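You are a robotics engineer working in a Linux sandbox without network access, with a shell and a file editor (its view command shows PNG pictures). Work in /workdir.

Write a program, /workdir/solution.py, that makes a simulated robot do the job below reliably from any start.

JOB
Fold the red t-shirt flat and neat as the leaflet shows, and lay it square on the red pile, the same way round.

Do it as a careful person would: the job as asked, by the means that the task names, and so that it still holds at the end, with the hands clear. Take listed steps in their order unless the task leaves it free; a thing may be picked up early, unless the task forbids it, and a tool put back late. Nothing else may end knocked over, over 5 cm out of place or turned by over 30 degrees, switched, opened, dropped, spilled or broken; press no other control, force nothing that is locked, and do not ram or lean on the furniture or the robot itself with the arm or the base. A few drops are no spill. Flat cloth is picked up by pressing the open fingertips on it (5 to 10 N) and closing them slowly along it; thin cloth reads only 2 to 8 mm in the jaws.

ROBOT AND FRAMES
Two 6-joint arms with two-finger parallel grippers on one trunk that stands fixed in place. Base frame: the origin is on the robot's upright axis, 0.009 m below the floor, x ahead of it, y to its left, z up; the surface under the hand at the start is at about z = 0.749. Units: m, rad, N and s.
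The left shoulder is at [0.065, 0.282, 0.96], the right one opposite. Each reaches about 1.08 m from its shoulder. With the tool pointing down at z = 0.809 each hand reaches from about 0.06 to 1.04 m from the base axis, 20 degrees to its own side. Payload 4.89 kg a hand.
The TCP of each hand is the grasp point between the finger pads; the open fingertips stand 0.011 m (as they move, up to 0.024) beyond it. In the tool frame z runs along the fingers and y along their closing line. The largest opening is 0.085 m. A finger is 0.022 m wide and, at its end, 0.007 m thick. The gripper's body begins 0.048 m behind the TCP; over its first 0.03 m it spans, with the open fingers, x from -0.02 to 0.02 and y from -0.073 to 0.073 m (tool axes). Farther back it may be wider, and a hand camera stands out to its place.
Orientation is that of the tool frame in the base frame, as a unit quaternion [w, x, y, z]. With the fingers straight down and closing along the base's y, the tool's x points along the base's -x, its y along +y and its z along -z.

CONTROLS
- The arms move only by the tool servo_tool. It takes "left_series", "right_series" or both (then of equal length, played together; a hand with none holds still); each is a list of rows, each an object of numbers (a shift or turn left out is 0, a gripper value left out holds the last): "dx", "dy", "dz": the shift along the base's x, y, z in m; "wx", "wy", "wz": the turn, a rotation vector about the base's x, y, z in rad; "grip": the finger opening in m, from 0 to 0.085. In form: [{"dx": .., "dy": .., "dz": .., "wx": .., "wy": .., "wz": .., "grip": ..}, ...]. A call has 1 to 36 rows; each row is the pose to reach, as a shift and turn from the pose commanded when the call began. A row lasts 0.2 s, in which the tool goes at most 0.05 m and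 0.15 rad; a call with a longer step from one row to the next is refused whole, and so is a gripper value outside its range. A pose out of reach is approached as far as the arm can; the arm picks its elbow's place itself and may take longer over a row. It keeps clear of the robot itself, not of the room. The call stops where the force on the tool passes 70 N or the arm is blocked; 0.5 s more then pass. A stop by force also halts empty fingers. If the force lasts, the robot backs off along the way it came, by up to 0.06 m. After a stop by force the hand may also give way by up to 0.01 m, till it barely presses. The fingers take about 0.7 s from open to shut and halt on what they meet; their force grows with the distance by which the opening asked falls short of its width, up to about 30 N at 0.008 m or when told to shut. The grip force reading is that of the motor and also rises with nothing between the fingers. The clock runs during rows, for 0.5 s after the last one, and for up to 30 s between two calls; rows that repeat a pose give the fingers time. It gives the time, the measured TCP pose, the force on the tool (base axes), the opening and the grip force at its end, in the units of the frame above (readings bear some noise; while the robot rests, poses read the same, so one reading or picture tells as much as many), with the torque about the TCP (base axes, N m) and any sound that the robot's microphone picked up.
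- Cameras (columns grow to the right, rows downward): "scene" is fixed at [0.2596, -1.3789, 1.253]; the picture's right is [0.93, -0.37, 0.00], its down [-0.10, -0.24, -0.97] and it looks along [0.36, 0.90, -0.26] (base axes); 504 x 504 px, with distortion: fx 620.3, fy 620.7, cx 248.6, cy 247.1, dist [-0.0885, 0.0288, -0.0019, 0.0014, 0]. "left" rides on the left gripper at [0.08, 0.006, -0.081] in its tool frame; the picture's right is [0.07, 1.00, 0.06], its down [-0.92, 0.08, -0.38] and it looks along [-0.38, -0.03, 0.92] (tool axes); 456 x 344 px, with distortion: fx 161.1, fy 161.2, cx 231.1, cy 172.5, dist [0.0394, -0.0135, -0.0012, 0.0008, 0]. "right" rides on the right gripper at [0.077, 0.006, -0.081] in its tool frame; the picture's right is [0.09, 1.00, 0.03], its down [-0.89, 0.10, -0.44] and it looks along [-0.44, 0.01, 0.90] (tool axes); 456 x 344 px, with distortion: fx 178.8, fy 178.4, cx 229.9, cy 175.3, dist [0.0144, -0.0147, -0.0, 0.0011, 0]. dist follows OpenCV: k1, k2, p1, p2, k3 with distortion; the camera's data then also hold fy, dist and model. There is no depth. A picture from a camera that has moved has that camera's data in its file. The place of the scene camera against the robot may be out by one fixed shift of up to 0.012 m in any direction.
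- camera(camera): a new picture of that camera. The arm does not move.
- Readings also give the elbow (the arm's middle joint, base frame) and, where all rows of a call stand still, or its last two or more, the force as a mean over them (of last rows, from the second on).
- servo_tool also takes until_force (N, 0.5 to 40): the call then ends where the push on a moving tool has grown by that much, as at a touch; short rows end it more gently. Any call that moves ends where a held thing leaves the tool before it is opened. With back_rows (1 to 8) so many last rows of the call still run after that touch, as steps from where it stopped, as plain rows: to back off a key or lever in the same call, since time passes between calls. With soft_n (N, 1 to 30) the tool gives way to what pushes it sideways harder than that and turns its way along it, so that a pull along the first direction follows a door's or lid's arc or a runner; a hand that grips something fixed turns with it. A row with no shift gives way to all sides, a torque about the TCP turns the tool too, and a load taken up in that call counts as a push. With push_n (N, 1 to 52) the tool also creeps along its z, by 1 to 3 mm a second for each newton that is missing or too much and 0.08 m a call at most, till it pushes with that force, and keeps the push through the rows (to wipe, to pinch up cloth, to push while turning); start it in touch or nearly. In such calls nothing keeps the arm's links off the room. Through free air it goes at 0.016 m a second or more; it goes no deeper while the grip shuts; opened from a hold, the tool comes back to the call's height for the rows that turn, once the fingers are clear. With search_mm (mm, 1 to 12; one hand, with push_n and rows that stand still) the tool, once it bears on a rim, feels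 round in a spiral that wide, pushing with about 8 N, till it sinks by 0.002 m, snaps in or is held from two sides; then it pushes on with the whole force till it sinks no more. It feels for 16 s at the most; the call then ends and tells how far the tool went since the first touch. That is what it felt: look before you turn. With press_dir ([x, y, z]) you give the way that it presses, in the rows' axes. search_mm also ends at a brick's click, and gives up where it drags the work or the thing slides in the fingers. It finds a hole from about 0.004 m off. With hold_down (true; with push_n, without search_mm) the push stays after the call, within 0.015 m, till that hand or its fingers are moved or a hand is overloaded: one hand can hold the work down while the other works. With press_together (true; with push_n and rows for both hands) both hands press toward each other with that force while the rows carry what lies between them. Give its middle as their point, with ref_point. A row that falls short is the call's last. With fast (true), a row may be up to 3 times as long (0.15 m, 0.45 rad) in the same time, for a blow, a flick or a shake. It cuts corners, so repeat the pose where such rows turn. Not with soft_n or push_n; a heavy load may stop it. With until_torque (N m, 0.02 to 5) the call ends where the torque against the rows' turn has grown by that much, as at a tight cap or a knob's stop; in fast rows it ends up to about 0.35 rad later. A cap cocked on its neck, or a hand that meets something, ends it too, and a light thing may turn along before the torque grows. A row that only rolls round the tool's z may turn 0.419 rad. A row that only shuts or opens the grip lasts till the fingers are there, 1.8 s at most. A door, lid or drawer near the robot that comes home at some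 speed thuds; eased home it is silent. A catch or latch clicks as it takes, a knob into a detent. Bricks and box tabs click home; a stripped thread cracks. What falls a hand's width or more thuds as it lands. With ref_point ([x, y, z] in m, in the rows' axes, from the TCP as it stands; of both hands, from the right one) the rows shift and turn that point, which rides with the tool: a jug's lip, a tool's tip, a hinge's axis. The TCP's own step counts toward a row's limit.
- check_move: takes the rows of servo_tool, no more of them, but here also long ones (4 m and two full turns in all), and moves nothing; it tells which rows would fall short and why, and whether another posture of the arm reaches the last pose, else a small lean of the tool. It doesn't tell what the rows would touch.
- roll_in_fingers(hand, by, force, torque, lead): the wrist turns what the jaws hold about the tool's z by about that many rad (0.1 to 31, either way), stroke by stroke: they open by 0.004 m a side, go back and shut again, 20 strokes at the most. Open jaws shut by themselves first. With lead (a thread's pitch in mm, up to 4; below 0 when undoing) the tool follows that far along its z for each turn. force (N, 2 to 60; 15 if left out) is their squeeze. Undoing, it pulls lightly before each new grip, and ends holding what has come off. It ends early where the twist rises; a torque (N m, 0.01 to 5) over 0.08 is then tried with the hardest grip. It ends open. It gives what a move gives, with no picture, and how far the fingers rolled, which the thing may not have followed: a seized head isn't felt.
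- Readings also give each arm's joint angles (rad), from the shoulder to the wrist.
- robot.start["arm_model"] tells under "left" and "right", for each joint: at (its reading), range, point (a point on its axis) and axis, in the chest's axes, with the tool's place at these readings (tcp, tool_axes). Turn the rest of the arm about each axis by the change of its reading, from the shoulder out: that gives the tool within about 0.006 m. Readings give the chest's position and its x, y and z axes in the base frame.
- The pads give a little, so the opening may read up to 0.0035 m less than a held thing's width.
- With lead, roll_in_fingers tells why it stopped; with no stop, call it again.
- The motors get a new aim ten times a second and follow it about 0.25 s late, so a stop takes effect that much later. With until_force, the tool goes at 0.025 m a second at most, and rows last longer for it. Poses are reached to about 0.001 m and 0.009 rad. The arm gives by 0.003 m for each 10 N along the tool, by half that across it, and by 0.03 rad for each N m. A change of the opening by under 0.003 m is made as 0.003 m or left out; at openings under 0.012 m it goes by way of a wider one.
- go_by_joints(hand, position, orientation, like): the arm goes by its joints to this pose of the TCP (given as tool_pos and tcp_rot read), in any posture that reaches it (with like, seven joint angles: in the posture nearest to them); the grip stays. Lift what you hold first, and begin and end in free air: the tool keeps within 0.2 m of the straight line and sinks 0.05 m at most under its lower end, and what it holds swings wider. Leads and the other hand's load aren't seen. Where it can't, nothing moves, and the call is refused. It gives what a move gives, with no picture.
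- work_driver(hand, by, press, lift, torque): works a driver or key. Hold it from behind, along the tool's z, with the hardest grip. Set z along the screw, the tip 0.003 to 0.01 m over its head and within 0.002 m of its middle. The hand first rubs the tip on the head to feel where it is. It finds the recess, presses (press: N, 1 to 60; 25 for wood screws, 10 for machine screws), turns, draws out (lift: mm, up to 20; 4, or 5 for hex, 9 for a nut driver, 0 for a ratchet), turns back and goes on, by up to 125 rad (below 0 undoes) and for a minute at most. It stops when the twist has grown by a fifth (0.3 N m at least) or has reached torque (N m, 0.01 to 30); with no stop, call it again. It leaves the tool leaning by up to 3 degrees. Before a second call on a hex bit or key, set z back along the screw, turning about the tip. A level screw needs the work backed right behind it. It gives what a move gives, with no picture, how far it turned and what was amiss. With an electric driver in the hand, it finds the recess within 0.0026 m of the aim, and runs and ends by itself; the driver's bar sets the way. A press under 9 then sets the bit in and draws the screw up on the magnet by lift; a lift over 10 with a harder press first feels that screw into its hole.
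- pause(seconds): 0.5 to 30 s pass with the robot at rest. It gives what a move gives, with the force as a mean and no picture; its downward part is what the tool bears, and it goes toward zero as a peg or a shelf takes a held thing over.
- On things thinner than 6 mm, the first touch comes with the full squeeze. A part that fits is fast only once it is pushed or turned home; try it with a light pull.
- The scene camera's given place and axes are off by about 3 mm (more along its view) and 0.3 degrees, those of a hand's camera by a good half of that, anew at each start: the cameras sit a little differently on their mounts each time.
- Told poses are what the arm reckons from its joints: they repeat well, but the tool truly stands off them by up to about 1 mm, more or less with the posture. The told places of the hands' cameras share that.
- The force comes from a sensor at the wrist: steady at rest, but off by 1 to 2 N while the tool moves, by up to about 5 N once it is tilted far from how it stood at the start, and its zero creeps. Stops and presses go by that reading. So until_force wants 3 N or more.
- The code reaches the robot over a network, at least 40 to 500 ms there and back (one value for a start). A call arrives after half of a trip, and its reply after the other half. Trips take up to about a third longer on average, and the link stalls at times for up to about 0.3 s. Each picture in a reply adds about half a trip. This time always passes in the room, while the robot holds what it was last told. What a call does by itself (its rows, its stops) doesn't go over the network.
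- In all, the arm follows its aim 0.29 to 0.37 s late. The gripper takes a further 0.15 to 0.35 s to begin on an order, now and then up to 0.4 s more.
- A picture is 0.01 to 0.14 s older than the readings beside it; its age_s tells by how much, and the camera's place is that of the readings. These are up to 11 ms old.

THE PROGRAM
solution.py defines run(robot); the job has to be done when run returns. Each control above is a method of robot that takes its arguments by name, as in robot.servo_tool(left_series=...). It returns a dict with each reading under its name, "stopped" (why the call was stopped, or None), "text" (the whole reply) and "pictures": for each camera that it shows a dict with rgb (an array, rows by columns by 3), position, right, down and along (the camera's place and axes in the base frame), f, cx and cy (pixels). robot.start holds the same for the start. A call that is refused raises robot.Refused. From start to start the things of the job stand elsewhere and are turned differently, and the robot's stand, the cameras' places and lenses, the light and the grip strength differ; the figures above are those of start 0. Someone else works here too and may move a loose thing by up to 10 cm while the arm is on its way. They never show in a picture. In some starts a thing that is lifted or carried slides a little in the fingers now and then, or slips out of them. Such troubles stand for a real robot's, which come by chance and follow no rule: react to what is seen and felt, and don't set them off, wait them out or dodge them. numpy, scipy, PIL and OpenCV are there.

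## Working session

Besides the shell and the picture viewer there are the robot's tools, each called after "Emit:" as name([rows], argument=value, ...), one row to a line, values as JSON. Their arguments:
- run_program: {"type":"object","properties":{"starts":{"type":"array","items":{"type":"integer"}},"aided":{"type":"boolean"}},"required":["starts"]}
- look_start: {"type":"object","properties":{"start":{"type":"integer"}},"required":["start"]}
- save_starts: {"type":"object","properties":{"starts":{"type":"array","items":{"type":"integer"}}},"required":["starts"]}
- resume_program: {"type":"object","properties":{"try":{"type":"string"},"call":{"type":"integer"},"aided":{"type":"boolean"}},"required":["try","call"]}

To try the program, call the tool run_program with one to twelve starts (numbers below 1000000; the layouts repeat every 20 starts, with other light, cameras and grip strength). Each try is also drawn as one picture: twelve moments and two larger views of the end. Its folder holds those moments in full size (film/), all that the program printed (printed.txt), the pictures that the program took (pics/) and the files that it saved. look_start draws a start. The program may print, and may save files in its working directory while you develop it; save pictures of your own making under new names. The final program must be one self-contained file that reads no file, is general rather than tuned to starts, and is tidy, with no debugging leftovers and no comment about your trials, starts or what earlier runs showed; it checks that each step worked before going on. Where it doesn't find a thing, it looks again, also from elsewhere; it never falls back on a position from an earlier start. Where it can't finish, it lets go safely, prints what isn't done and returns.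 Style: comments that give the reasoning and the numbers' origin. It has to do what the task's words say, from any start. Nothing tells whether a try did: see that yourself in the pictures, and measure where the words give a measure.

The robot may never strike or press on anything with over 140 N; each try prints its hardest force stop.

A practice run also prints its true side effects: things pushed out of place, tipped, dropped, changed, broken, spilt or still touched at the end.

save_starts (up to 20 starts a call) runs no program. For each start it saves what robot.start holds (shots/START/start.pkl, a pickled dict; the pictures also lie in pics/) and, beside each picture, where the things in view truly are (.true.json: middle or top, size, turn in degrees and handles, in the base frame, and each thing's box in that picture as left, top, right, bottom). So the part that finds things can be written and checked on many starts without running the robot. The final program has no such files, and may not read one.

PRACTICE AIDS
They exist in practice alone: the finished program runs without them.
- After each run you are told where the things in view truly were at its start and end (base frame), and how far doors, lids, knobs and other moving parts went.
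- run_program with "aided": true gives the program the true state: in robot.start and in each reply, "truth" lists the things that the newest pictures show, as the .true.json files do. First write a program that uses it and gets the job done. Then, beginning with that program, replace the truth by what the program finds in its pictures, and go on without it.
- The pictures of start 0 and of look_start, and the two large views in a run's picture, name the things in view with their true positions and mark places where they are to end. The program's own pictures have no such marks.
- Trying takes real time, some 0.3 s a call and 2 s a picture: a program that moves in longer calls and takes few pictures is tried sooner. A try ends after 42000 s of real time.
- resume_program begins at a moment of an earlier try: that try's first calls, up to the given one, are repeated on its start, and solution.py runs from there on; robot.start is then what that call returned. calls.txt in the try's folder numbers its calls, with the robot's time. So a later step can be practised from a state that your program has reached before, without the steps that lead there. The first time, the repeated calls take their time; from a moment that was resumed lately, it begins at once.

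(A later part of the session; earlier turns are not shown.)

```bash
cd /workdir && ls && wc -l src/* && cat build.sh && cat src/a_head.py
```

```text
__pycache__
build.sh
cal.py
cfg.py
chain.py
dry.py
ed.py
ends.py
endview.py
env.py
lg.sh
mk
mkroom.py
mock.py
mockall.sh
mvs.py
off.py
pics
prof.py
rooms.pkl
rooms_old.pkl
roomview.py
runs
sheet.py
shot.py
shots
sights.py
solution.py
src
src_bak1
start0
t1.py
t2.py
t_col.py
t_feas.py
t_pile.py
t_rooms.py
t_see.py
t_steps.py
t_survey.py
t_tips.py
tools.py
truths.pkl
v
    73 src/a_head.py
   241 src/b_vision.py
    66 src/base0.py
   448 src/c_arms.py
   123 src/d_shirt.py
    46 src/dev.py
    11 src/e1.py
    11 src/e2.py
    81 src/e3.py
     8 src/e4.py
   125 src/e_scout.py
   121 src/f_moves.py
   439 src/g_job.py
    16 src/x1.py
    51 src/x2.py
    18 src/x3.py
    40 src/x4.py
    32 src/x5.py
    16 src/x6.py
  1966 total
#!/bin/bash
cd /workdir/src; cat a_head.py b_vision.py c_arms.py d_shirt.py e_scout.py f_moves.py g_job.py "$@" > ../solution.py; python3 -m py_compile ../solution.py
"""Fold the red t-shirt as the leaflet shows and lay it on the pile."""
import itertools

import cv2
import numpy as np
from scipy import ndimage, optimize
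from scipy.spatial import cKDTree
from scipy.spatial.transform import Rotation

HANDS = ('left', 'right')
SIDE = {'left': 1, 'right': -1}

# Sizes of the things, in m, as the cameras measure them.
TABLE_SIZE = (0.70, 1.20)
LEAFLET_SIZE = (0.193, 0.42)
LEAFLET_HEIGHT = 0.265
LEAFLET_LEAN = 0.135           # how far its top edge stands behind its foot
ROUGH_TABLE_Z = 0.745          # the task's figure; good to 15 mm, so it is then felt


class Setback(Exception):
    """A step did not work, but looking again and going on may mend it."""


class GiveUp(Exception):
    """The job cannot be finished."""


# ---------------------------------------------------------------- plane geometry

def unit(v):
    return np.asarray(v, float) / np.linalg.norm(v)


def heading(angle):
    return np.array([np.cos(angle), np.sin(angle)])


def angle_of(v):
    return np.arctan2(v[1], v[0])


def wrap(angle):
    return (angle + np.pi) % (2 * np.pi) - np.pi


def left_of(v):
    return np.array([-v[1], v[0]])


class Frame:
    """A place and a heading on the table; with a size, the rectangle around it."""

    def __init__(self, centre, angle, size=(0, 0)):
        self.centre = np.array(centre, float)
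        self.angle = float(angle)
        self.size = np.array(size, float)
        self.axes = np.array([heading(angle), left_of(heading(angle))])

    def local(self, points):
        return (np.asarray(points)[..., :2] - self.centre) @ self.axes.T

    def world(self, points):
        return np.asarray(points) @ self.axes + self.centre

    def outside(self, points):
        """Distance of points from the rectangle, below zero within it."""
        over = np.abs(self.local(points)) - self.size / 2
        return np.linalg.norm(np.maximum(over, 0), axis=-1) + np.minimum(over.max(-1), 0)

    def corners(self):
        return self.world(self.size / 2 * [[1, 1], [-1, 1], [-1, -1], [1, -1]])
```

```bash
cd /workdir && cat src/g_job.py
```

```text
# ---------------------------------------------------------------- handling cloth

HELD_WIDTH = 0.001             # empty jaws read 0; the task gives 2 mm at least for cloth
WHOLE_CREASE = 0.005           # all eight layers read 6 to 7.5 mm in the jaws, four under 4 mm
HOVER = 0.13                   # clears the heap and shows the camera the cloth below
BRISK = 0.08                   # m a row, for lifting


class Fingers:
    """Pressing, pinching and letting go."""

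    def __init__(self, hands, scout):
        self.hands, self.scout, self.room = hands, scout, hands.room

    def holding(self):
        return [hand for hand in HANDS if HELD_WIDTH < self.hands.width(hand) < 0.028]

    def touching_height(self, pose, opening, thickness):
        """A pose's height when the higher finger meets the cloth or the lower one the table."""
        tool_x, tool_y, tool_z = np.abs(rotation_of(pose)[2])
        return (self.room.z + max(thickness - tool_y * opening / 2, tool_y * (opening / 2 + 0.007))
                + 0.011 * tool_x - tip_rise(opening) * tool_z)

    def press(self, sight, plan, opening, thickness, force):
        """Set the open fingertips on the cloth, after a last look that it has not been moved."""
        hands = self.hands
        poses = {hand: track[0].copy() for hand, track in plan.items()}
        _, above = self.scout.planner.plan([[raised(pose, HOVER)] for pose in poses.values()],
                                           pressed=(), orders=[tuple(plan)], held=True)
        hands.go({hand: track[0] for hand, track in above.items()}, opening, plan)
        if sight and not all(self.scout.still_there(sight, hand, plan[hand][0][:2]) for hand in poses):
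            raise Setback('the shirt is no longer where it was seen')
        unloaded = {hand: hands.force(hand)[2] for hand in poses}
        for pose in poses.values():
            pose[2] = self.touching_height(pose, opening, thickness) - 0.001
        hands.follow({hand: [raised(pose, 0.025), pose] for hand, pose in poses.items()}, [ROW_SHIFT, 0.013])
        for _ in range(5):
            if all(hands.force(hand)[2] - unloaded[hand] > 2.5 for hand in poses):
                return
            hands.play({hand: np.array([hands.pose[hand]] * 3) for hand in poses}, push_n=force, press_dir=[0, 0, -1])
        raise Setback('the fingertips met nothing')

    def pinch(self, sight, plan, layers, opening=PINCH_OPENING):
        """Take the cloth's edge at the start of each hand's track.

        One finger presses on the cloth and stays there while the other, just clear of the
        table, sweeps the edge up against it. So the rest of the shirt does not move.
        """
        hands = self.hands
        sweeps = {}
        for hand, track in plan.items():
            closing = rotation_of(track[0])[:, 1]
            inward = np.sign(np.diff(sight.depth(track[0][:2] + np.outer((-0.02, 0.02), closing[:2]))))
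            sweeps[hand] = np.r_[inward * closing * opening / 2, 0, 0, 0]
        self.press(sight, plan, opening, layers * LAYER, PRESS_N)
        # The fingers lag the arm by about a row.
        shut, moved = np.array([[0, 0, 1, 2, 3, 4, 5, 5], [0, 0, 0, 1, 2, 3, 4, 5]]) / 5
        hands.play({hand: hands.pose[hand] + np.outer(moved, sweeps[hand]) for hand in plan},
                   opening * (1 - shut), push_n=PRESS_N, press_dir=[0, 0, -1])
        self.check_hold(plan)

    def slide(self, sight, plan, thickness, force):
        """Press on something with the fingers wide apart and take it along the tracks."""
        hands = self.hands
        self.press(sight, plan, WIDE_OPEN, thickness, force)
        level = {hand: raised(track[1:], hands.pose[hand][2] - track[0][2]) for hand, track in plan.items()}
        hands.follow(level, 0.02, push_n=force, press_dir=[0, 0, -1])
        hands.follow({hand: hands.arms[hand].drawn_in([raised(hands.pose[hand], 0.08)]) for hand in plan})

    def check_hold(self, plan):
        if set(self.holding()) != set(plan):
            raise Setback('a hand has no cloth in it')

    def let_go(self, holders):
        """Open and draw the fingers back along themselves, then up."""
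        hands = self.hands
        tracks = {hand: hands.arms[hand].drawn_in([hands.pose[hand], *withdrawn(hands.pose[hand])]) for hand in holders}
        hands.follow(tracks, [ROW_SHIFT, 0.023, ROW_SHIFT], 0.03)


# ---------------------------------------------------------------- the job

FLAT_MISFIT = 0.045
WIDEST_HOLD = 0.56             # from a cuff to the far corner of the hem, less the bites
SLIDE_COST = 6.0               # what it is worth not to have to shift the shirt or the pile


class Job:
    def __init__(self, robot):
        self.room = Room()
        self.hands = Hands(robot, self.room)
        self.planner = Planner(self.hands.arms, self.room)
        self.scout = Scout(self.hands, self.planner)
        self.fingers = Fingers(self.hands, self.scout)
        self.frame = None          # where the shirt was last laid
        self.laid_by = None        # 'tips' or 'hem'
        self.pile_home = None      # where the pile belongs, once it has been drawn nearer
        self.chance = np.random.default_rng(0)

    def plan(self, tracks, **options):
        cost, plan = self.planner.plan(tracks, **options)
        if cost > IMPOSSIBLE:
            raise Setback('the arms cannot reach for the next step')
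        return plan

    def places(self, outline, angles):
        """Frames in which a shirt of this outline lies on the free part of the table."""
        middle = outline.mean(0)
        spots = self.room.spots(0.1)
        spots = spots[np.linalg.norm(spots, axis=1) < 1.05]
        frames = []
        for angle in angles:
            turn = Frame((0, 0), angle)
            free = self.room.free(spots[:, None] + turn.world(outline[::12] - middle)).min(1)
            frames += [Frame(spot - turn.world(middle), angle) for spot in spots[free > 0.02]]
        return frames

    def rough_costs(self, frames, tracks_in, **options):
        tracks = np.array([tracks_in(frame, self.room.z) for frame in frames])
        return np.concatenate([self.planner.rough_cost(part, **options)
                               for part in np.array_split(tracks, len(tracks) // 60 + 1)])

    # Spreading

    def tips(self, sight):
        """Pairs of places to take a crumpled shirt by, best first: sharp corners far apart.

        A corner beside the print is part of the chest, not of a cuff or the hem. What hung
        lowest in the last shake is a true end of the shirt, and taking it brings a new shape.
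        """
        found = []
        for k, angle, inward in sight.corners(widest=np.radians(148)):
            on_chest = (np.linalg.norm(sight.pizza - sight.rim[k], axis=1) < 0.045).sum() > 20
            found.append((sight.rim[k] + 1.2 * BITE * inward, inward, 0.05 * angle + 0.1 * on_chest))

        def dislike(pair):
            spots, _, flaws = map(np.array, zip(*pair))
            hung = self.frame.local(spots)[:, 0].max() + self.chance.uniform(0, 0.06) if self.laid_by == 'tips' else 0
            return flaws.sum() - np.linalg.norm(spots[0] - spots[1]) - hung

        return sorted(itertools.combinations(found, 2), key=dislike)

    def spread_tracks(self, spots, inward, frame, span, closing):
        """From two spots on the cloth up into the air, then laid out in this frame."""
        z = self.room.z
        return joined([[pinch_pose(spot, z, into), pose_at(spot, z + 0.04, into)] for spot, into in zip(spots, inward)],
                      lay_tracks(frame, z, span, closing), 2)

    def best_plan(self, options, tracks_of, tries=25, **settings):
        """Of options given as (rough cost, further cost, option), the cheapest that can be planned."""
        best = (IMPOSSIBLE, None, None)
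        for count, (rough, further, option) in enumerate(sorted(options, key=lambda o: o[0] + o[1])):
            if rough + further >= best[0] or count > tries * (1 if best[1] else 20):
                break
            cost, plan = self.planner.plan(tracks_of(option), **settings)
            if cost + further < best[0]:
                best = (cost + further, plan, option)
        return best[1:]

    def shake_out(self, sight):
        """Take two tips, pull the cloth taut between them and lay it down again."""
        hands, z = self.hands, self.room.z
        frames = self.places(OUTLINE * [-1, 1], np.radians(np.arange(0, 360, 30)) + self.room.table.angle)
        rough = self.rough_costs(frames, lambda frame, z: lay_tracks(frame, z, WIDEST_HOLD), pressed=())
        # What trails some 0.3 m behind the hands is to be taken next.
        trailing = self.rough_costs(frames, lambda frame, z: [
            [pinch_pose(frame.world((0.08, side * 0.17)), z, -frame.axes[0])] for side in (1, -1)])
        # It should also hang over the table, in case it slips, and have room to turn out wide.
        further = np.minimum(trailing, 20) + [
            20 * np.maximum(0.08 - self.room.free(frame.world([(-0.1, 0.3), (-0.1, -0.3), (TOP + 0.06, 0)])), 0).sum()
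            + 2 * abs(frame.axes[1] @ unit(frame.centre)) for frame in frames]
        along_line = ((0, -1), (0, 1))
        for pair in self.tips(sight)[:6]:
            spots, inward, _ = map(np.array, zip(*pair))
            if self.planner.plan([[pinch_pose(tip[0], z, tip[1])] for tip in pair])[0] > IMPOSSIBLE:
                continue
            span = max(np.linalg.norm(spots[0] - spots[1]) - 0.02, 0.33)
            options = [(cost, more + 0.5 * abs(wrap(frame.angle + order * np.pi / 2 - angle_of(spots[0] - spots[1]))),
                        (frame, order)) for cost, more, frame in zip(rough, further, frames) for order in (1, -1)]
            plan, option = self.best_plan(options, lambda option: [
                [*narrow[:5], *wide] for narrow, wide in zip(
                    self.spread_tracks(spots[::option[1]], inward[::option[1]], option[0], span, along_line),
                    lay_tracks(option[0], z, WIDEST_HOLD, along_line))])
            if plan:
                break
        else:
            return self.draw_near(sight)
        self.fingers.pinch(sight, plan, 3)
        self.frame, self.laid_by, self.scout.shirt_at = option[0], 'tips', option[0].centre
        hands.follow({hand: track[1:5] for hand, track in plan.items()}, [0.02, BRISK, BRISK, BRISK])
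        self.fingers.check_hold(plan)
        hands.follow({hand: track[5:6] for hand, track in plan.items()}, 0.005, until_force=4)
        # The cloth takes about 130 N a metre, so 24 mm less leaves 1 N of pull.
        span = np.linalg.norm((hands.pose['left'] - hands.pose['right'])[:2]) - 0.024
        tracks = np.array(lay_tracks(self.frame, z, span))
        tracks[..., 3] = [track[5:, 3] for track in plan.values()]
        hands.follow(self.plan(tracks, pressed=(), orders=[tuple(plan)], held=True))
        self.fingers.let_go(plan)

    def draw_near(self, sight):
        """Drag a shirt that only one hand can take to the nearest roomy part of the table."""
        room = self.room
        spots = room.spots(0.16)
        goal = spots[np.argmin(np.max([np.linalg.norm(spots - arm.base[:2], axis=1)
                                       for arm in self.hands.arms.values()], 0))]
        options = [(0, angle - inward @ unit(sight.centre - goal), (sight.rim[k] + 1.2 * BITE * inward, inward))
                   for k, angle, inward in sight.corners(widest=np.radians(170))]
        plan, _ = self.best_plan(options, lambda tip: [[pinch_pose(tip[0], room.z, tip[1])] + [
            pose_at(tip[0] + share * (goal - sight.centre), room.z + height, tip[1])
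            for share, height in ((0.1, 0.03), (1, 0.02))]], turns=(0, 0.5, -0.5))
        if not plan:
            raise GiveUp('the shirt is out of reach')
        self.fingers.pinch(sight, plan, 3)
        self.hands.follow({hand: track[1:] for hand, track in plan.items()}, 0.03)
        self.fingers.let_go(plan)
        self.laid_by, self.scout.shirt_at = None, goal

    def folding_costs(self, frames, so_far):
        """For each place of the flat shirt, what the steps that follow would cost there."""
        steps = [lambda frame, z: side_tracks(frame, z, 1), lambda frame, z: side_tracks(frame, z, -1),
                 hem_tracks, lift_tracks]
        # With the collar pointing the pile's way, the arms would cross in turning the shirt over.
        crossed = [IMPOSSIBLE * (frame.axes[0] @ self.room.pile.axes[0] > 0.15) for frame in frames]
        costs = np.array([self.rough_costs(frames, step) for step in steps] + [crossed])

        def total(costs):
            return np.minimum(costs, SLIDE_COST).sum(0) + np.minimum(costs[:2].min(0), 3 * SLIDE_COST)

        # The rough costs ignore the other arm, so the promising places are planned in full.
        least = np.inf
        for k in np.argsort(total(costs) + so_far):
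            if total(costs[:, k]) + so_far[k] < least + 1.5:
                costs[:len(steps), k] = [self.planner.plan(step(frames[k], self.room.z))[0] for step in steps]
                least = min(least, total(costs[:, k]) + so_far[k])
        return total(costs)

    def lay_by_hem(self, sight, hem):
        """Take the hem's corners, let the shirt hang and lay it face down."""
        z = self.room.z
        lying = Frame(hem.mean(0), angle_of(hem[1] - hem[0]) + np.pi / 2)
        up, left = lying.axes
        spots = np.array([within_edges(sight, corner + BITE * (up - side * left), side * left, -up)
                          for corner, side in zip(hem, (1, -1))])
        way = -1 if sight.shows_front(lying) else 1
        frames = self.places(OUTLINE, lying.angle + (way < 0) * np.pi + np.radians(np.arange(-105, 106, 15)))
        rough = self.rough_costs(frames, lay_tracks, pressed=())
        frames, rough = [f for f, cost in zip(frames, rough) if cost < IMPOSSIBLE], rough[rough < IMPOSSIBLE]
        if not frames:
            return self.shake_out(sight)
        further = np.array([20 * max(0.05 - self.room.free(frame.world(OUTLINE[::12])).min(), 0)
                            + 1 - way * up @ frame.axes[0] for frame in frames])
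        further += self.folding_costs(frames, rough + further)
        plan, frame = self.best_plan(zip(rough, further, frames), lambda frame: self.spread_tracks(
            spots[::way], [up, up], frame, 2 * (HALF_WIDTH - BITE) + 0.005, [(way, 0)] * 2))
        if not plan:
            return self.shake_out(sight)
        self.fingers.pinch(sight, plan, 2)
        self.frame, self.laid_by, self.scout.shirt_at = frame, 'hem', frame.centre
        self.hands.follow({hand: track[1:5] for hand, track in plan.items()}, [0.02, BRISK, BRISK, BRISK])
        self.fingers.check_hold(plan)
        self.hands.follow({hand: track[5:] for hand, track in plan.items()})
        self.fingers.let_go(plan)

    # Folding

    def bring_within_reach(self, sight, outline, step, spots, **options):
        """Slide the shirt to the nearest place where a step can be done."""
        frame, z = self.frame, self.room.z
        goals = self.places(outline, frame.angle + np.radians(np.arange(-90, 91, 15)))
        costs = self.rough_costs(goals, step, **options)
        effort = [8 * np.linalg.norm(goal.world(outline) - frame.world(outline), axis=1).max() for goal in goals]
        candidates = []
        for k in np.argsort(costs + effort)[:80]:
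            candidates.append((0, max(costs[k], self.planner.plan(step(goals[k], z))[0]) + effort[k], goals[k]))
        plan, goal = self.best_plan(candidates, lambda goal: slide_tracks(frame, goal, z, spots),
                                    pressed=range(5), turns=(0, 0.7, -0.7))
        if not plan:
            raise Setback('the shirt cannot be slid within reach')
        self.fingers.slide(sight, plan, 2 * LAYER * SHIRT_AREA / sight.area, 5)
        self.frame, self.scout.shirt_at = goal, goal.world(outline.mean(0))

    def fold(self, sight, plan, layers):
        self.fingers.pinch(sight, plan, layers)
        self.hands.follow({hand: track[1:] for hand, track in plan.items()}, 0.035)
        self.fingers.check_hold(plan)
        self.fingers.let_go(plan)

    def fold_side(self, sight, done):
        sides = [side for side in (1, -1) if side not in done]
        cost, plan = min((self.planner.plan(side_tracks(self.frame, self.room.z, side, sight, 7, bool(done)))
                          for side in sides), key=lambda found: found[0])
        if cost < IMPOSSIBLE:
            self.fold(sight, plan, 2)
        else:
            self.bring_within_reach(sight, folded_outline(done), lambda frame, z: side_tracks(frame, z, sides[0]),
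                                    [(0.14, 0), (-0.14, 0)])

    def fold_hem(self, sight):
        cost, plan = self.planner.plan(hem_tracks(self.frame, self.room.z, sight, 7))
        if cost < IMPOSSIBLE:
            self.fold(sight, plan, 4)
        else:
            self.bring_within_reach(sight, folded_outline((1, -1)), hem_tracks, [(0.14, 0), (-0.12, 0)])

    # Laying it on the pile

    def transfer_tracks(self, frame, z, sight=None):
        lifts = lift_tracks(frame, z, sight)
        span = np.linalg.norm((lifts[0][-1] - lifts[1][-1])[:2])
        return joined(lifts, pile_tracks(self.room.pile, z + self.room.pile_height, span))

    def put_on_pile(self, sight):
        hands, room = self.hands, self.room
        self.scout.measure_pile()
        if self.planner.plan(pile_tracks(room.pile, room.z + room.pile_height), pressed=())[0] > SLIDE_COST:
            self.draw_pile(sight)
        cost, plan = self.planner.plan(self.transfer_tracks(self.frame, room.z, sight))
        if cost > IMPOSSIBLE:
            self.bring_within_reach(sight, folded_outline((1, -1), True), self.transfer_tracks, [(TOP / 2, 0)])
            return False
        self.fingers.pinch(sight, plan, 4, CREASE_OPENING)
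        if min(map(hands.width, plan)) < WHOLE_CREASE:
            raise Setback('a hand has missed some layers of the crease')
        hands.follow({hand: track[1:3] for hand, track in plan.items()})
        self.fingers.check_hold(plan)
        hands.follow({hand: track[3:] for hand, track in plan.items()}, [ROW_SHIFT] * 4 + [0.035] * 3 + [0.02])
        self.fingers.let_go(plan)
        return True

    def draw_pile(self, sight):
        """Slide a pile that only one hand can reach toward the other, no further than is needed."""
        room, pile = self.room, self.room.pile
        top = room.z + room.pile_height
        goals = []
        for shift in lattice(*[np.arange(-0.26, 0.27, 0.02)] * 2).reshape(-1, 2):
            goal = Frame(pile.centre + shift, pile.angle, pile.size + 0.05)
            rim = resample(goal.corners())[::10]
            if min(-room.table.outside(rim).max(), room.leaflet.outside(rim).min(), goal.outside(sight.rim).min() - 0.05) > 0:
                goals.append(goal)
        costs = self.rough_costs(goals, lambda goal, z: pile_tracks(goal, top), pressed=())
        effort = np.array([20 * np.linalg.norm(goal.centre - pile.centre) for goal in goals])
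        candidates = [(0, self.planner.plan(pile_tracks(goals[k], top), pressed=())[0] + effort[k], goals[k])
                      for k in np.argsort(costs + effort)[:40]]
        plan, goal = self.best_plan(candidates, lambda goal: slide_tracks(pile, goal, top, [(0, 0)]),
                                    pressed=range(5), turns=(0, 0.7, -0.7))
        if not plan:
            raise GiveUp('the pile is out of reach for two hands')
        self.pile_home = self.pile_home or pile
        self.fingers.slide(None, plan, room.pile_height, 10)
        room.pile = goal
        self.scout.measure_pile()

    def push_pile_back(self):
        """Push the pile home by its lowest shirt, square to one side at a time."""
        hands, room = self.hands, self.room
        for _ in range(5):
            pile = room.pile
            missing = pile.local(self.pile_home.centre)
            axis = np.abs(missing).argmax()
            if abs(missing[axis]) < 0.015:
                return
            way = np.sign(missing[axis]) * pile.axes[axis]
            # The slanting fingers keep the gripper off the shirt on top; their tips end 1 cm short.
            side = pile.centre - (pile.size[axis] / 2 + 0.015) * way
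            track = [pose_at(side + along * way, room.z + height, left_of(way), LET_GO_LEAN * way)
                     for along, height in ((-0.03, HOVER), (-0.03, 0.003), (abs(missing[axis]), 0.003))]
            room.pile = goal = Frame(pile.centre + abs(missing[axis]) * way, pile.angle, pile.size)
            cost, plan = self.planner.plan([track], pressed=(1, 2))
            room.pile = pile
            if cost > IMPOSSIBLE:
                break
            hands.go({hand: track[0] for hand, track in plan.items()}, WIDE_OPEN, plan)
            hands.follow({hand: track[1:] for hand, track in plan.items()}, [0.03, 0.01])
            hands.follow({hand: hands.arms[hand].drawn_in(withdrawn(hands.pose[hand])) for hand in plan})
            room.pile = goal
            self.scout.measure_pile()
        raise GiveUp('the pile could not be pushed back to its place')

    def recognise(self, sight):
        """Which sides are folded in and whether the hem is up, or None if the shirt is not in order."""
        best = (FLAT_MISFIT, None, self.frame)
        for state in (((), False), ((1,), False), ((-1,), False), ((1, -1), False), ((1, -1), True)):
            outline = folded_outline(*state)
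            if self.laid_by == 'hem' and abs(sight.area / cv2.contourArea(outline.astype(np.float32)) - 1) < 0.25:
                frame, misfit = sight.fit(outline, self.frame)
                log('fit', state, round(misfit, 3), frame.centre, round(np.degrees(frame.angle), 1))
                if misfit < best[0]:
                    best = (misfit, state, frame)
        self.frame = best[2]
        return best[1]

    def step(self):
        """Look at the shirt and do what it needs next. True once it is on the pile."""
        sight = self.scout.sight_shirt()
        state = self.recognise(sight)
        if not state or not state[1] and sight.shows_front(Frame(self.frame.world((-TOP, 0)), self.frame.angle)):
            hem = sight.hem()
            if hem is None:
                self.shake_out(sight)
            else:
                self.lay_by_hem(sight, hem)
        elif len(state[0]) < 2:
            self.fold_side(sight, state[0])
        elif not state[1]:
            self.fold_hem(sight)
        else:
            return self.put_on_pile(sight)
        return False

    def put_down(self):
        """Lower whatever is still held onto the free part of the table and let go of it."""
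        hands, room = self.hands, self.room
        holders = self.fingers.holding()
        if holders:
            middle = np.mean([hands.pose[hand] for hand in holders], 0)
            if middle[2] > room.z + 0.08:
                spots = room.spots(0.2)
                shift = spots[np.linalg.norm(spots - middle[:2], axis=1).argmin()] - middle[:2]
                hands.follow({hand: hands.arms[hand].drawn_in(
                    [hands.pose[hand] + np.r_[shift, drop, 0, 0, 0] for drop in (0, room.z + 0.08 - middle[2])]
                    if hand in holders else [raised(hands.pose[hand], 0.05), hands.home(hand)]) for hand in HANDS})
        self.fingers.let_go([hand for hand in HANDS if hand in holders or hands.pose[hand][2] < room.z + 0.1] or HANDS)

    def do(self):
        self.scout.survey()
        upset = False
        for _ in range(30):
            try:
                if upset:
                    self.put_down()
                upset = False
                if self.step():
                    return
            except Setback as setback:
                print('Trying again:', setback)
                upset = True
        raise GiveUp('the shirt did not come out folded')
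```

```bash
cd /workdir && cat src/b_vision.py src/d_shirt.py
```

```text
# ---------------------------------------------------------------- pictures

def project(picture, points):
    """Pixel column and row of base-frame points, and whether the picture holds them."""
    axes = np.array([picture['right'], picture['down'], picture['along']], float)
    seen = (points - np.asarray(picture['position'])) @ axes.T
    depth = np.maximum(seen[..., 2], 1e-3)
    x, y = seen[..., 0] / depth, seen[..., 1] / depth
    k1, k2, p1, p2, k3 = picture.get('dist', (0,) * 5)
    r2 = x * x + y * y
    gain = 1 + r2 * (k1 + r2 * (k2 + r2 * k3))
    col = picture['cx'] + picture['f'] * (x * gain + 2 * p1 * x * y + p2 * (r2 + 2 * x * x))
    row = picture['cy'] + picture.get('fy', picture['f']) * (
        y * gain + p1 * (r2 + 2 * y * y) + 2 * p2 * x * y)
    rows, cols = picture['rgb'].shape[:2]
    # Far off the axis the lens polynomial turns back into the picture.
    steady = 1 + r2 * (3 * k1 + 5 * k2 * r2) > 0.3
    return col, row, steady & (r2 < 5) & (col > 1) & (col < cols - 2) & (row > 1) & (row < rows - 2)


class Grid:
    """A square of cells on the table, on which pictures are redrawn as seen from above."""

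    def __init__(self, centre, half, cell):
        self.origin = np.asarray(centre, float) - half
        self.cell = cell
        steps = np.arange(int(2 * half / cell))
        self.xy = self.place(np.stack(np.meshgrid(steps, steps), -1))

    def place(self, pixels):
        return self.origin + np.asarray(pixels) * self.cell

    def read(self, image, points):
        pixels = np.rint((points - self.origin) / self.cell).astype(int).clip(0, len(image) - 1)
        return image[pixels[..., 1], pixels[..., 0]]

    def draw(self, picture, z):
        """The picture's colours on the plane at height z, and which cells it truly shows."""
        points = np.dstack([self.xy, np.full(self.xy.shape[:2], z)])
        col, row, shown = project(picture, points)
        col, row = (np.where(shown, m, 0).astype(np.float32) for m in (col, row))
        if 'hidden' in picture:
            shown &= cv2.remap(picture['hidden'], col, row, cv2.INTER_NEAREST) == 0
        return cv2.remap(picture['rgb'].astype(np.float32), col, row, cv2.INTER_LINEAR), shown

    def outline(self, mask):
        """The rim of a blob, anticlockwise, in steps of 2 mm."""
        rims, _ = cv2.findContours(mask.astype(np.uint8), cv2.RETR_EXTERNAL, cv2.CHAIN_APPROX_NONE)
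        rim = max(rims, key=cv2.contourArea)
        if cv2.contourArea(rim, oriented=True) < 0:
            rim = rim[::-1]
        return resample(ndimage.gaussian_filter1d(self.place(rim[:, 0]), 1.2, axis=0, mode='wrap'))


RIM_STEP = 0.002


def resample(polygon):
    closed = np.vstack([polygon, polygon[:1]])
    run = np.r_[0, np.cumsum(np.linalg.norm(np.diff(closed, axis=0), axis=1))]
    at = np.arange(0, run[-1] - RIM_STEP / 2, RIM_STEP)
    return np.stack([np.interp(at, run, closed[:, k]) for k in (0, 1)], 1)


def balanced(colours, where):
    """Colours divided by the table's own grey, which takes out each camera's cast."""
    sample = colours[where] + 1
    ratio = sample[:, 0] / sample[:, 1]
    return (colours + 1) / np.median(sample[ratio <= 1.15 * np.percentile(ratio, 15)], axis=0)


def cloth(colours):
    """Where a shirt is. Its excess of red is 0.35 to 0.6 and that of grey things about 0, in
    light or shade; a pixel that is half shirt and half table has 0.2."""
    red, weakest = colours[..., 0], colours[..., 1:].min(-1)
    return (red - weakest) / (red + weakest) > 0.21


def yellow(colours, on_cloth):
    """Where the pizza print is: its hue lies 15 to 35 degrees from the cloth's toward yellow."""
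    red, green, blue = np.moveaxis(colours, -1, 0)
    hue = np.degrees(np.arctan2(np.sqrt(3) * (green - blue), 2 * red - green - blue))
    return ndimage.binary_opening(on_cloth & (hue > np.median(hue[on_cloth]) + 11))


def lettering(colours, on_cloth):
    """Where the white lettering is: nearly as bright as the table, and far brighter than the cloth."""
    green = colours[..., 1]
    inside = ndimage.binary_erosion(ndimage.binary_fill_holes(on_cloth), iterations=3)
    return ndimage.binary_opening(inside & (green > max(0.8, 1.7 * np.median(green[on_cloth]))))


def cloth_from_above(grid, pictures, z, within):
    """Cells that are cloth in every picture that shows them, how many do, and where any shows print.

    What stands above the plane is drawn in a different place by each picture, so the
    common part is the footprint.
    """
    common = within.copy()
    count = np.zeros(within.shape, int)
    printed = np.zeros((2, *within.shape), bool)
    for picture in pictures:
        colours, shown = grid.draw(picture, z)
        if (shown & within).sum() > 500:
            colours = balanced(colours, shown & within)
            on_cloth = cloth(colours) & shown & within
            common &= ndimage.binary_fill_holes(on_cloth) | ~shown
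            count += shown
            if on_cloth.any():
                printed |= [yellow(colours, on_cloth), lettering(colours, on_cloth)]
    return common & (count > 0), count, printed


def blobs(mask, least):
    labels, n = ndimage.label(mask)
    sizes = np.bincount(labels.ravel())
    return [labels == k for k in range(1, n + 1) if sizes[k] >= least]


def edge_tensor(grid, pictures, z):
    """Strength and direction of edges on the plane z, as a mean over the pictures.

    Edges that truly lie at this height coincide and add up. Each counts as 1 at most, so
    that a faint rim weighs as much as black print.
    """
    total, count = 0, 0
    for picture in pictures:
        colours, shown = grid.draw(picture, z)
        shown = ndimage.binary_erosion(shown, iterations=4)
        level = cv2.GaussianBlur(np.log(colours + 10), (0, 0), 1.0)
        gy, gx = np.gradient(level, axis=(0, 1))
        tensor = np.stack([(gx * gx).sum(-1), (gx * gy).sum(-1), (gy * gy).sum(-1)], -1)
        tensor /= (tensor[..., 0] + tensor[..., 2] + 0.03 ** 2)[..., None]
        total = total + tensor * shown[..., None]
        count = count + shown
    return (total / np.maximum(count, 2)[..., None]).astype(np.float32)


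def edges_across(tensor, angle):
    """How much more the edges run across this heading than along it."""
    return (tensor[..., 0] - tensor[..., 2]) * np.cos(2 * angle) + 2 * tensor[..., 1] * np.sin(2 * angle)


def lattice(*ranges):
    return np.stack(np.meshgrid(*ranges, indexing='ij'), -1)


def find_table(pictures, z, on_table):
    """The table's rectangle: of those around a point on it, the one with most edge under its rim.

    Its first axis is the short one and points away from the robot.
    """
    grid = Grid(on_table, 1.1, 0.005)
    tensor = edge_tensor(grid, pictures, z)
    steps = np.arange(-220, 221) * grid.cell
    deep, wide = np.rint(np.array(TABLE_SIZE) / 2 / grid.cell).astype(int)
    cells = lattice(steps, steps)
    around_point = (np.abs(cells) < np.array(TABLE_SIZE) / 2 - 0.05).all(-1)

    def best_at(angle):
        frame = Frame(on_table, angle)
        across = edges_across(grid.read(tensor, frame.world(cells)), angle)
        long_rim = ndimage.uniform_filter1d(across, 2 * wide, axis=1) * wide
        short_rim = -ndimage.uniform_filter1d(across, 2 * deep, axis=0) * deep
        score = (np.roll(long_rim, deep, 0) + np.roll(long_rim, -deep, 0)
                 + np.roll(short_rim, wide, 1) + np.roll(short_rim, -wide, 1)) * around_point
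        k = np.unravel_index(score.argmax(), score.shape)
        return score[k], angle, frame.world(cells[k])

    rough = max(best_at(a)[:2] for a in np.radians(np.arange(-90, 90, 1.5)))[1]
    _, angle, centre = max((best_at(rough + a) for a in np.radians(np.arange(-1, 1.1, 0.25))),
                           key=lambda found: found[0])
    return Frame(centre, angle if heading(angle) @ centre > 0 else wrap(angle + np.pi), TABLE_SIZE)


def bare_table(grid, pictures, z, table):
    """Cells that most pictures show as smooth and of the table's grey."""
    within = table.outside(grid.xy) < -0.01
    votes = np.zeros(within.shape)
    for picture in pictures:
        colours, shown = grid.draw(picture, z)
        if (shown & within).mean() > 0.3 * within.mean():
            level = np.log(cv2.GaussianBlur(balanced(colours, shown & within), (0, 0), 0.8))
            spread = cv2.morphologyEx(level, cv2.MORPH_GRADIENT, np.ones((7, 7))).max(-1)
            plain = shown & (spread < 0.16) & (np.abs(level).max(-1) < 0.3)
            plain = ndimage.binary_dilation(ndimage.binary_opening(plain, iterations=4), np.ones((7, 7)))
            votes += shown * (plain - 0.45)
    return votes >= 0


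def find_leaflet(pictures, z, table):
    """The leaflet's footprint, its first axis pointing from its face to its back, or None.

    It stands where neither bare table nor cloth is seen; the four edges of its leaning face
    then fix it.
    """
    grid = Grid(table.centre, 0.75, 0.005)
    within = table.outside(grid.xy) < 0
    shirts = ndimage.binary_opening(cloth_from_above(grid, pictures, z, within)[0], iterations=8)
    covered = within & ~bare_table(grid, pictures, z, table) & ~ndimage.binary_dilation(shirts, iterations=5)
    levels = np.linspace(0, 1, 7)
    tensors = [edge_tensor(grid, pictures, z + f * LEAFLET_HEIGHT) for f in levels]
    depth, width = LEAFLET_SIZE
    along = np.linspace(-0.48, 0.48, 15) * width
    area = lattice(np.linspace(-0.45, 0.3, 5) * depth, along[::2]).reshape(-1, 2)
    centres = grid.xy[ndimage.uniform_filter(covered.astype(float), 25) > 0.7]
    best = (0, None)
    for angle in np.radians(np.arange(0, 360, 2.5)):
        turn = Frame((0, 0), angle)
        cover = grid.read(covered, centres[:, None] + turn.world(area)).mean(1)
        likely, score = centres[cover > 0.75], 30 * cover[cover > 0.75]
        if not len(likely):
            continue
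        for f, tensor in zip(levels, tensors):
            back = f * LEAFLET_LEAN - depth / 2
            if f in (0, 1):
                offsets, strength = [(back, a) for a in along], edges_across(tensor, angle)
            else:
                offsets, strength = [(back, -width / 2), (back, width / 2)], tensor[..., 0] + tensor[..., 2]
            score += grid.read(strength, likely[:, None] + turn.world(offsets)).sum(1)
        if score.max() > best[0]:
            best = (score.max(), Frame(likely[score.argmax()], angle, LEAFLET_SIZE))
    return best[1]


def find_shirts(pictures, z, table=None):
    """Rough middles of the two largest masses of cloth, the pile last: it shows the whole print.

    Until the table is known, two pictures must agree, which rules out red things in the room.
    """
    grid = Grid((0.75, 0), 0.9, 0.004)
    if table:
        within, agreeing = table.outside(grid.xy) < 0.02, 1
    else:
        within, agreeing = (grid.xy[..., 0] > 0.2) & (np.linalg.norm(grid.xy, axis=-1) < 1.35), 2
    common, count, printed = cloth_from_above(grid, pictures, z + 0.02, within)
    found = blobs(ndimage.binary_opening(common & (count >= agreeing), iterations=4), 0.014 / grid.cell ** 2)
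    found = sorted(sorted(found, key=np.sum)[-2:], key=lambda blob: printed[:, blob].mean())
    return [grid.xy[blob].mean(0) for blob in found]



# ---------------------------------------------------------------- the shirt in the pictures
#
# The shirt's frame has its origin in the middle of the body and its first axis toward the
# collar. The outline was measured on the shirt lying flat.

LENGTH, HALF_WIDTH = 0.486, 0.171
TOP = LENGTH / 2
HALF_OUTLINE = np.array([(-TOP, HALF_WIDTH),                 # corner of the hem
                         (TOP - 0.197, HALF_WIDTH),          # armpit
                         (TOP - 0.197, 0.218),               # lower corner of the cuff
                         (TOP - 0.117, 0.264),               # upper corner of the cuff
                         (TOP - 0.050, 0.150),               # shoulder
                         (TOP, 0.050),                       # side of the collar
                         (TOP - 0.008, 0.025)])              # back of the neck
OUTLINE = resample(np.vstack([HALF_OUTLINE, HALF_OUTLINE[::-1] * [1, -1]]))
SHIRT_AREA = cv2.contourArea(OUTLINE.astype(np.float32))
FOLDED_SIZE = (0.244, 0.2)     # half the length, and the leaflet's width
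CREASE = FOLDED_SIZE[1] / 2


def folded_outline(sides, halved=False):
    """The outline with these sides (1: left, -1: right) folded in, and the hem up if halved."""
    if halved:
        return resample(Frame((TOP / 2, 0), 0, FOLDED_SIZE).corners())
    return resample(np.clip(OUTLINE, [-1, -CREASE if -1 in sides else -1], [1, CREASE if 1 in sides else 1]))


class Sight:
    """The shirt as seen from above."""

    def __init__(self, grid, mask, printed):
        self.grid, self.mask = grid, mask
        self.rim = grid.outline(mask)
        self.centre = grid.xy[mask].mean(0)
        self.area = mask.sum() * grid.cell ** 2
        self.depths = grid.cell * np.where(mask, ndimage.distance_transform_edt(mask) - 0.5,
                                           0.5 - ndimage.distance_transform_edt(~mask))
        self.pizza, self.letters = (grid.xy[(self.depths > -0.015) & part] for part in printed)

    def depth(self, points):
        """How far points lie inside the rim."""
        pixels = (np.atleast_2d(points) - self.grid.origin) / self.grid.cell
        return ndimage.map_coordinates(self.depths, pixels.T[::-1], order=1, mode='nearest')

    def edge(self, point, outward):
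        """Where the line through a point leaves the cloth, as near that point as it does."""
        steps = np.arange(-0.08, 0.08, 0.001)
        inside = self.depth(point + steps[:, None] * outward) > 0
        leaves = steps[:-1][inside[:-1] & ~inside[1:]]
        if not len(leaves):
            raise Setback('an edge of the shirt is not where it should be')
        return point + leaves[np.abs(leaves).argmin()] * outward

    def corners(self, arm=0.026, widest=np.radians(130)):
        """Where the rim juts out: its index there, the angle, and the direction into the cloth."""
        steps = round(arm / RIM_STEP)
        ahead, behind = (np.roll(self.rim, k, 0) - self.rim for k in (-steps, steps))
        angles = (angle_of(behind.T) - angle_of(ahead.T)) % (2 * np.pi)
        sharpest = angles == ndimage.minimum_filter1d(angles, 2 * steps + 1, mode='wrap')
        return [(k, angles[k], heading(angle_of(ahead[k]) + angles[k] / 2))
                for k in np.flatnonzero(sharpest & (angles < widest))]

    def hem(self):
        """The two corners of the hem, or None: a straight edge as long as the shirt is wide,
        from which both sides leave at right angles."""
        best = (1, None)
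        for (first, *_), (second, *_) in itertools.permutations(self.corners(0.04), 2):
            rim = np.roll(self.rim, -first, 0)
            last = (second - first) % len(rim)
            along, inward = Frame(rim[0], angle_of(rim[last] - rim[0])).local(rim).T
            if last + 90 < len(rim):
                width = along[last]
                sides = np.r_[along[-45:], along[last:last + 45] - width]
                flaw = max(abs(width - 2 * HALF_WIDTH + 0.015) / 0.05, np.abs(inward[:last]).max() / 0.04,
                           np.abs(sides).max() / 0.04, 0.06 / max(min(inward[-45], inward[last + 45]), 1e-3))
                if flaw < best[0]:
                    best = (flaw, rim[[0, last]])
        return best[1]

    def shows_front(self, hem):
        """Whether the print's lettering shows, which lies half way up the front.

        A collar end that has flopped over onto the back shows print too, but nearer the fold.
        """
        up, across = hem.local(self.letters).T
        return ((np.abs(up - TOP) < 0.03) & (np.abs(np.abs(across) - 0.05) < 0.02)).sum() > 60

    def fit(self, outline, guess):
        """The shirt's frame if it has this outline, and the worst misfit either way."""
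        def misfit(place):
            return self.depth(Frame(place[:2], place[2]).world(outline[::3]))

        place = np.r_[guess.centre, guess.angle]
        place[:2] += self.rim.mean(0) - guess.world(outline.mean(0))
        for scale in (0.02, 0.004):
            place = optimize.least_squares(misfit, place, loss='cauchy', f_scale=scale, x_scale=(1, 1, 5)).x
        frame = Frame(place[:2], place[2])
        seen = frame.local(self.rim)
        return frame, max(cKDTree(outline).query(seen)[0].max(), cKDTree(seen).query(outline)[0].max())


def find_pile(picture, z, near):
    """The pile's footprint, its first axis toward the collar, and the cells of its print; or None.

    The pizza slice points away from the collar, so its cells are skewed that way.
    """
    grid = Grid(near, 0.34, 0.002)
    colours, shown = grid.draw(picture, z)
    if shown.mean() < 0.2:
        return None
    colours = balanced(colours, shown)
    red = ndimage.binary_opening(cloth(colours) & shown, iterations=2)
    for blob in blobs(ndimage.binary_opening(ndimage.binary_fill_holes(red), iterations=6), 0.035 / grid.cell ** 2):
        slices = blobs(ndimage.binary_fill_holes(yellow(colours, red & blob)), 0.002 / grid.cell ** 2)
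        centre, size, degrees = cv2.minAreaRect(grid.xy[blob].astype(np.float32))
        if slices and max(size) < 0.31 and shown[ndimage.binary_dilation(blob, iterations=3)].all():
            cells = grid.xy[max(slices, key=np.sum)]
            quarter = min(range(4), key=lambda k: np.mean(
                ((cells - cells.mean(0)) @ heading(np.radians(degrees + 90 * k))) ** 3))
            return Frame(centre, wrap(np.radians(degrees + 90 * quarter)), np.roll(size, quarter)), cells
    return None
```

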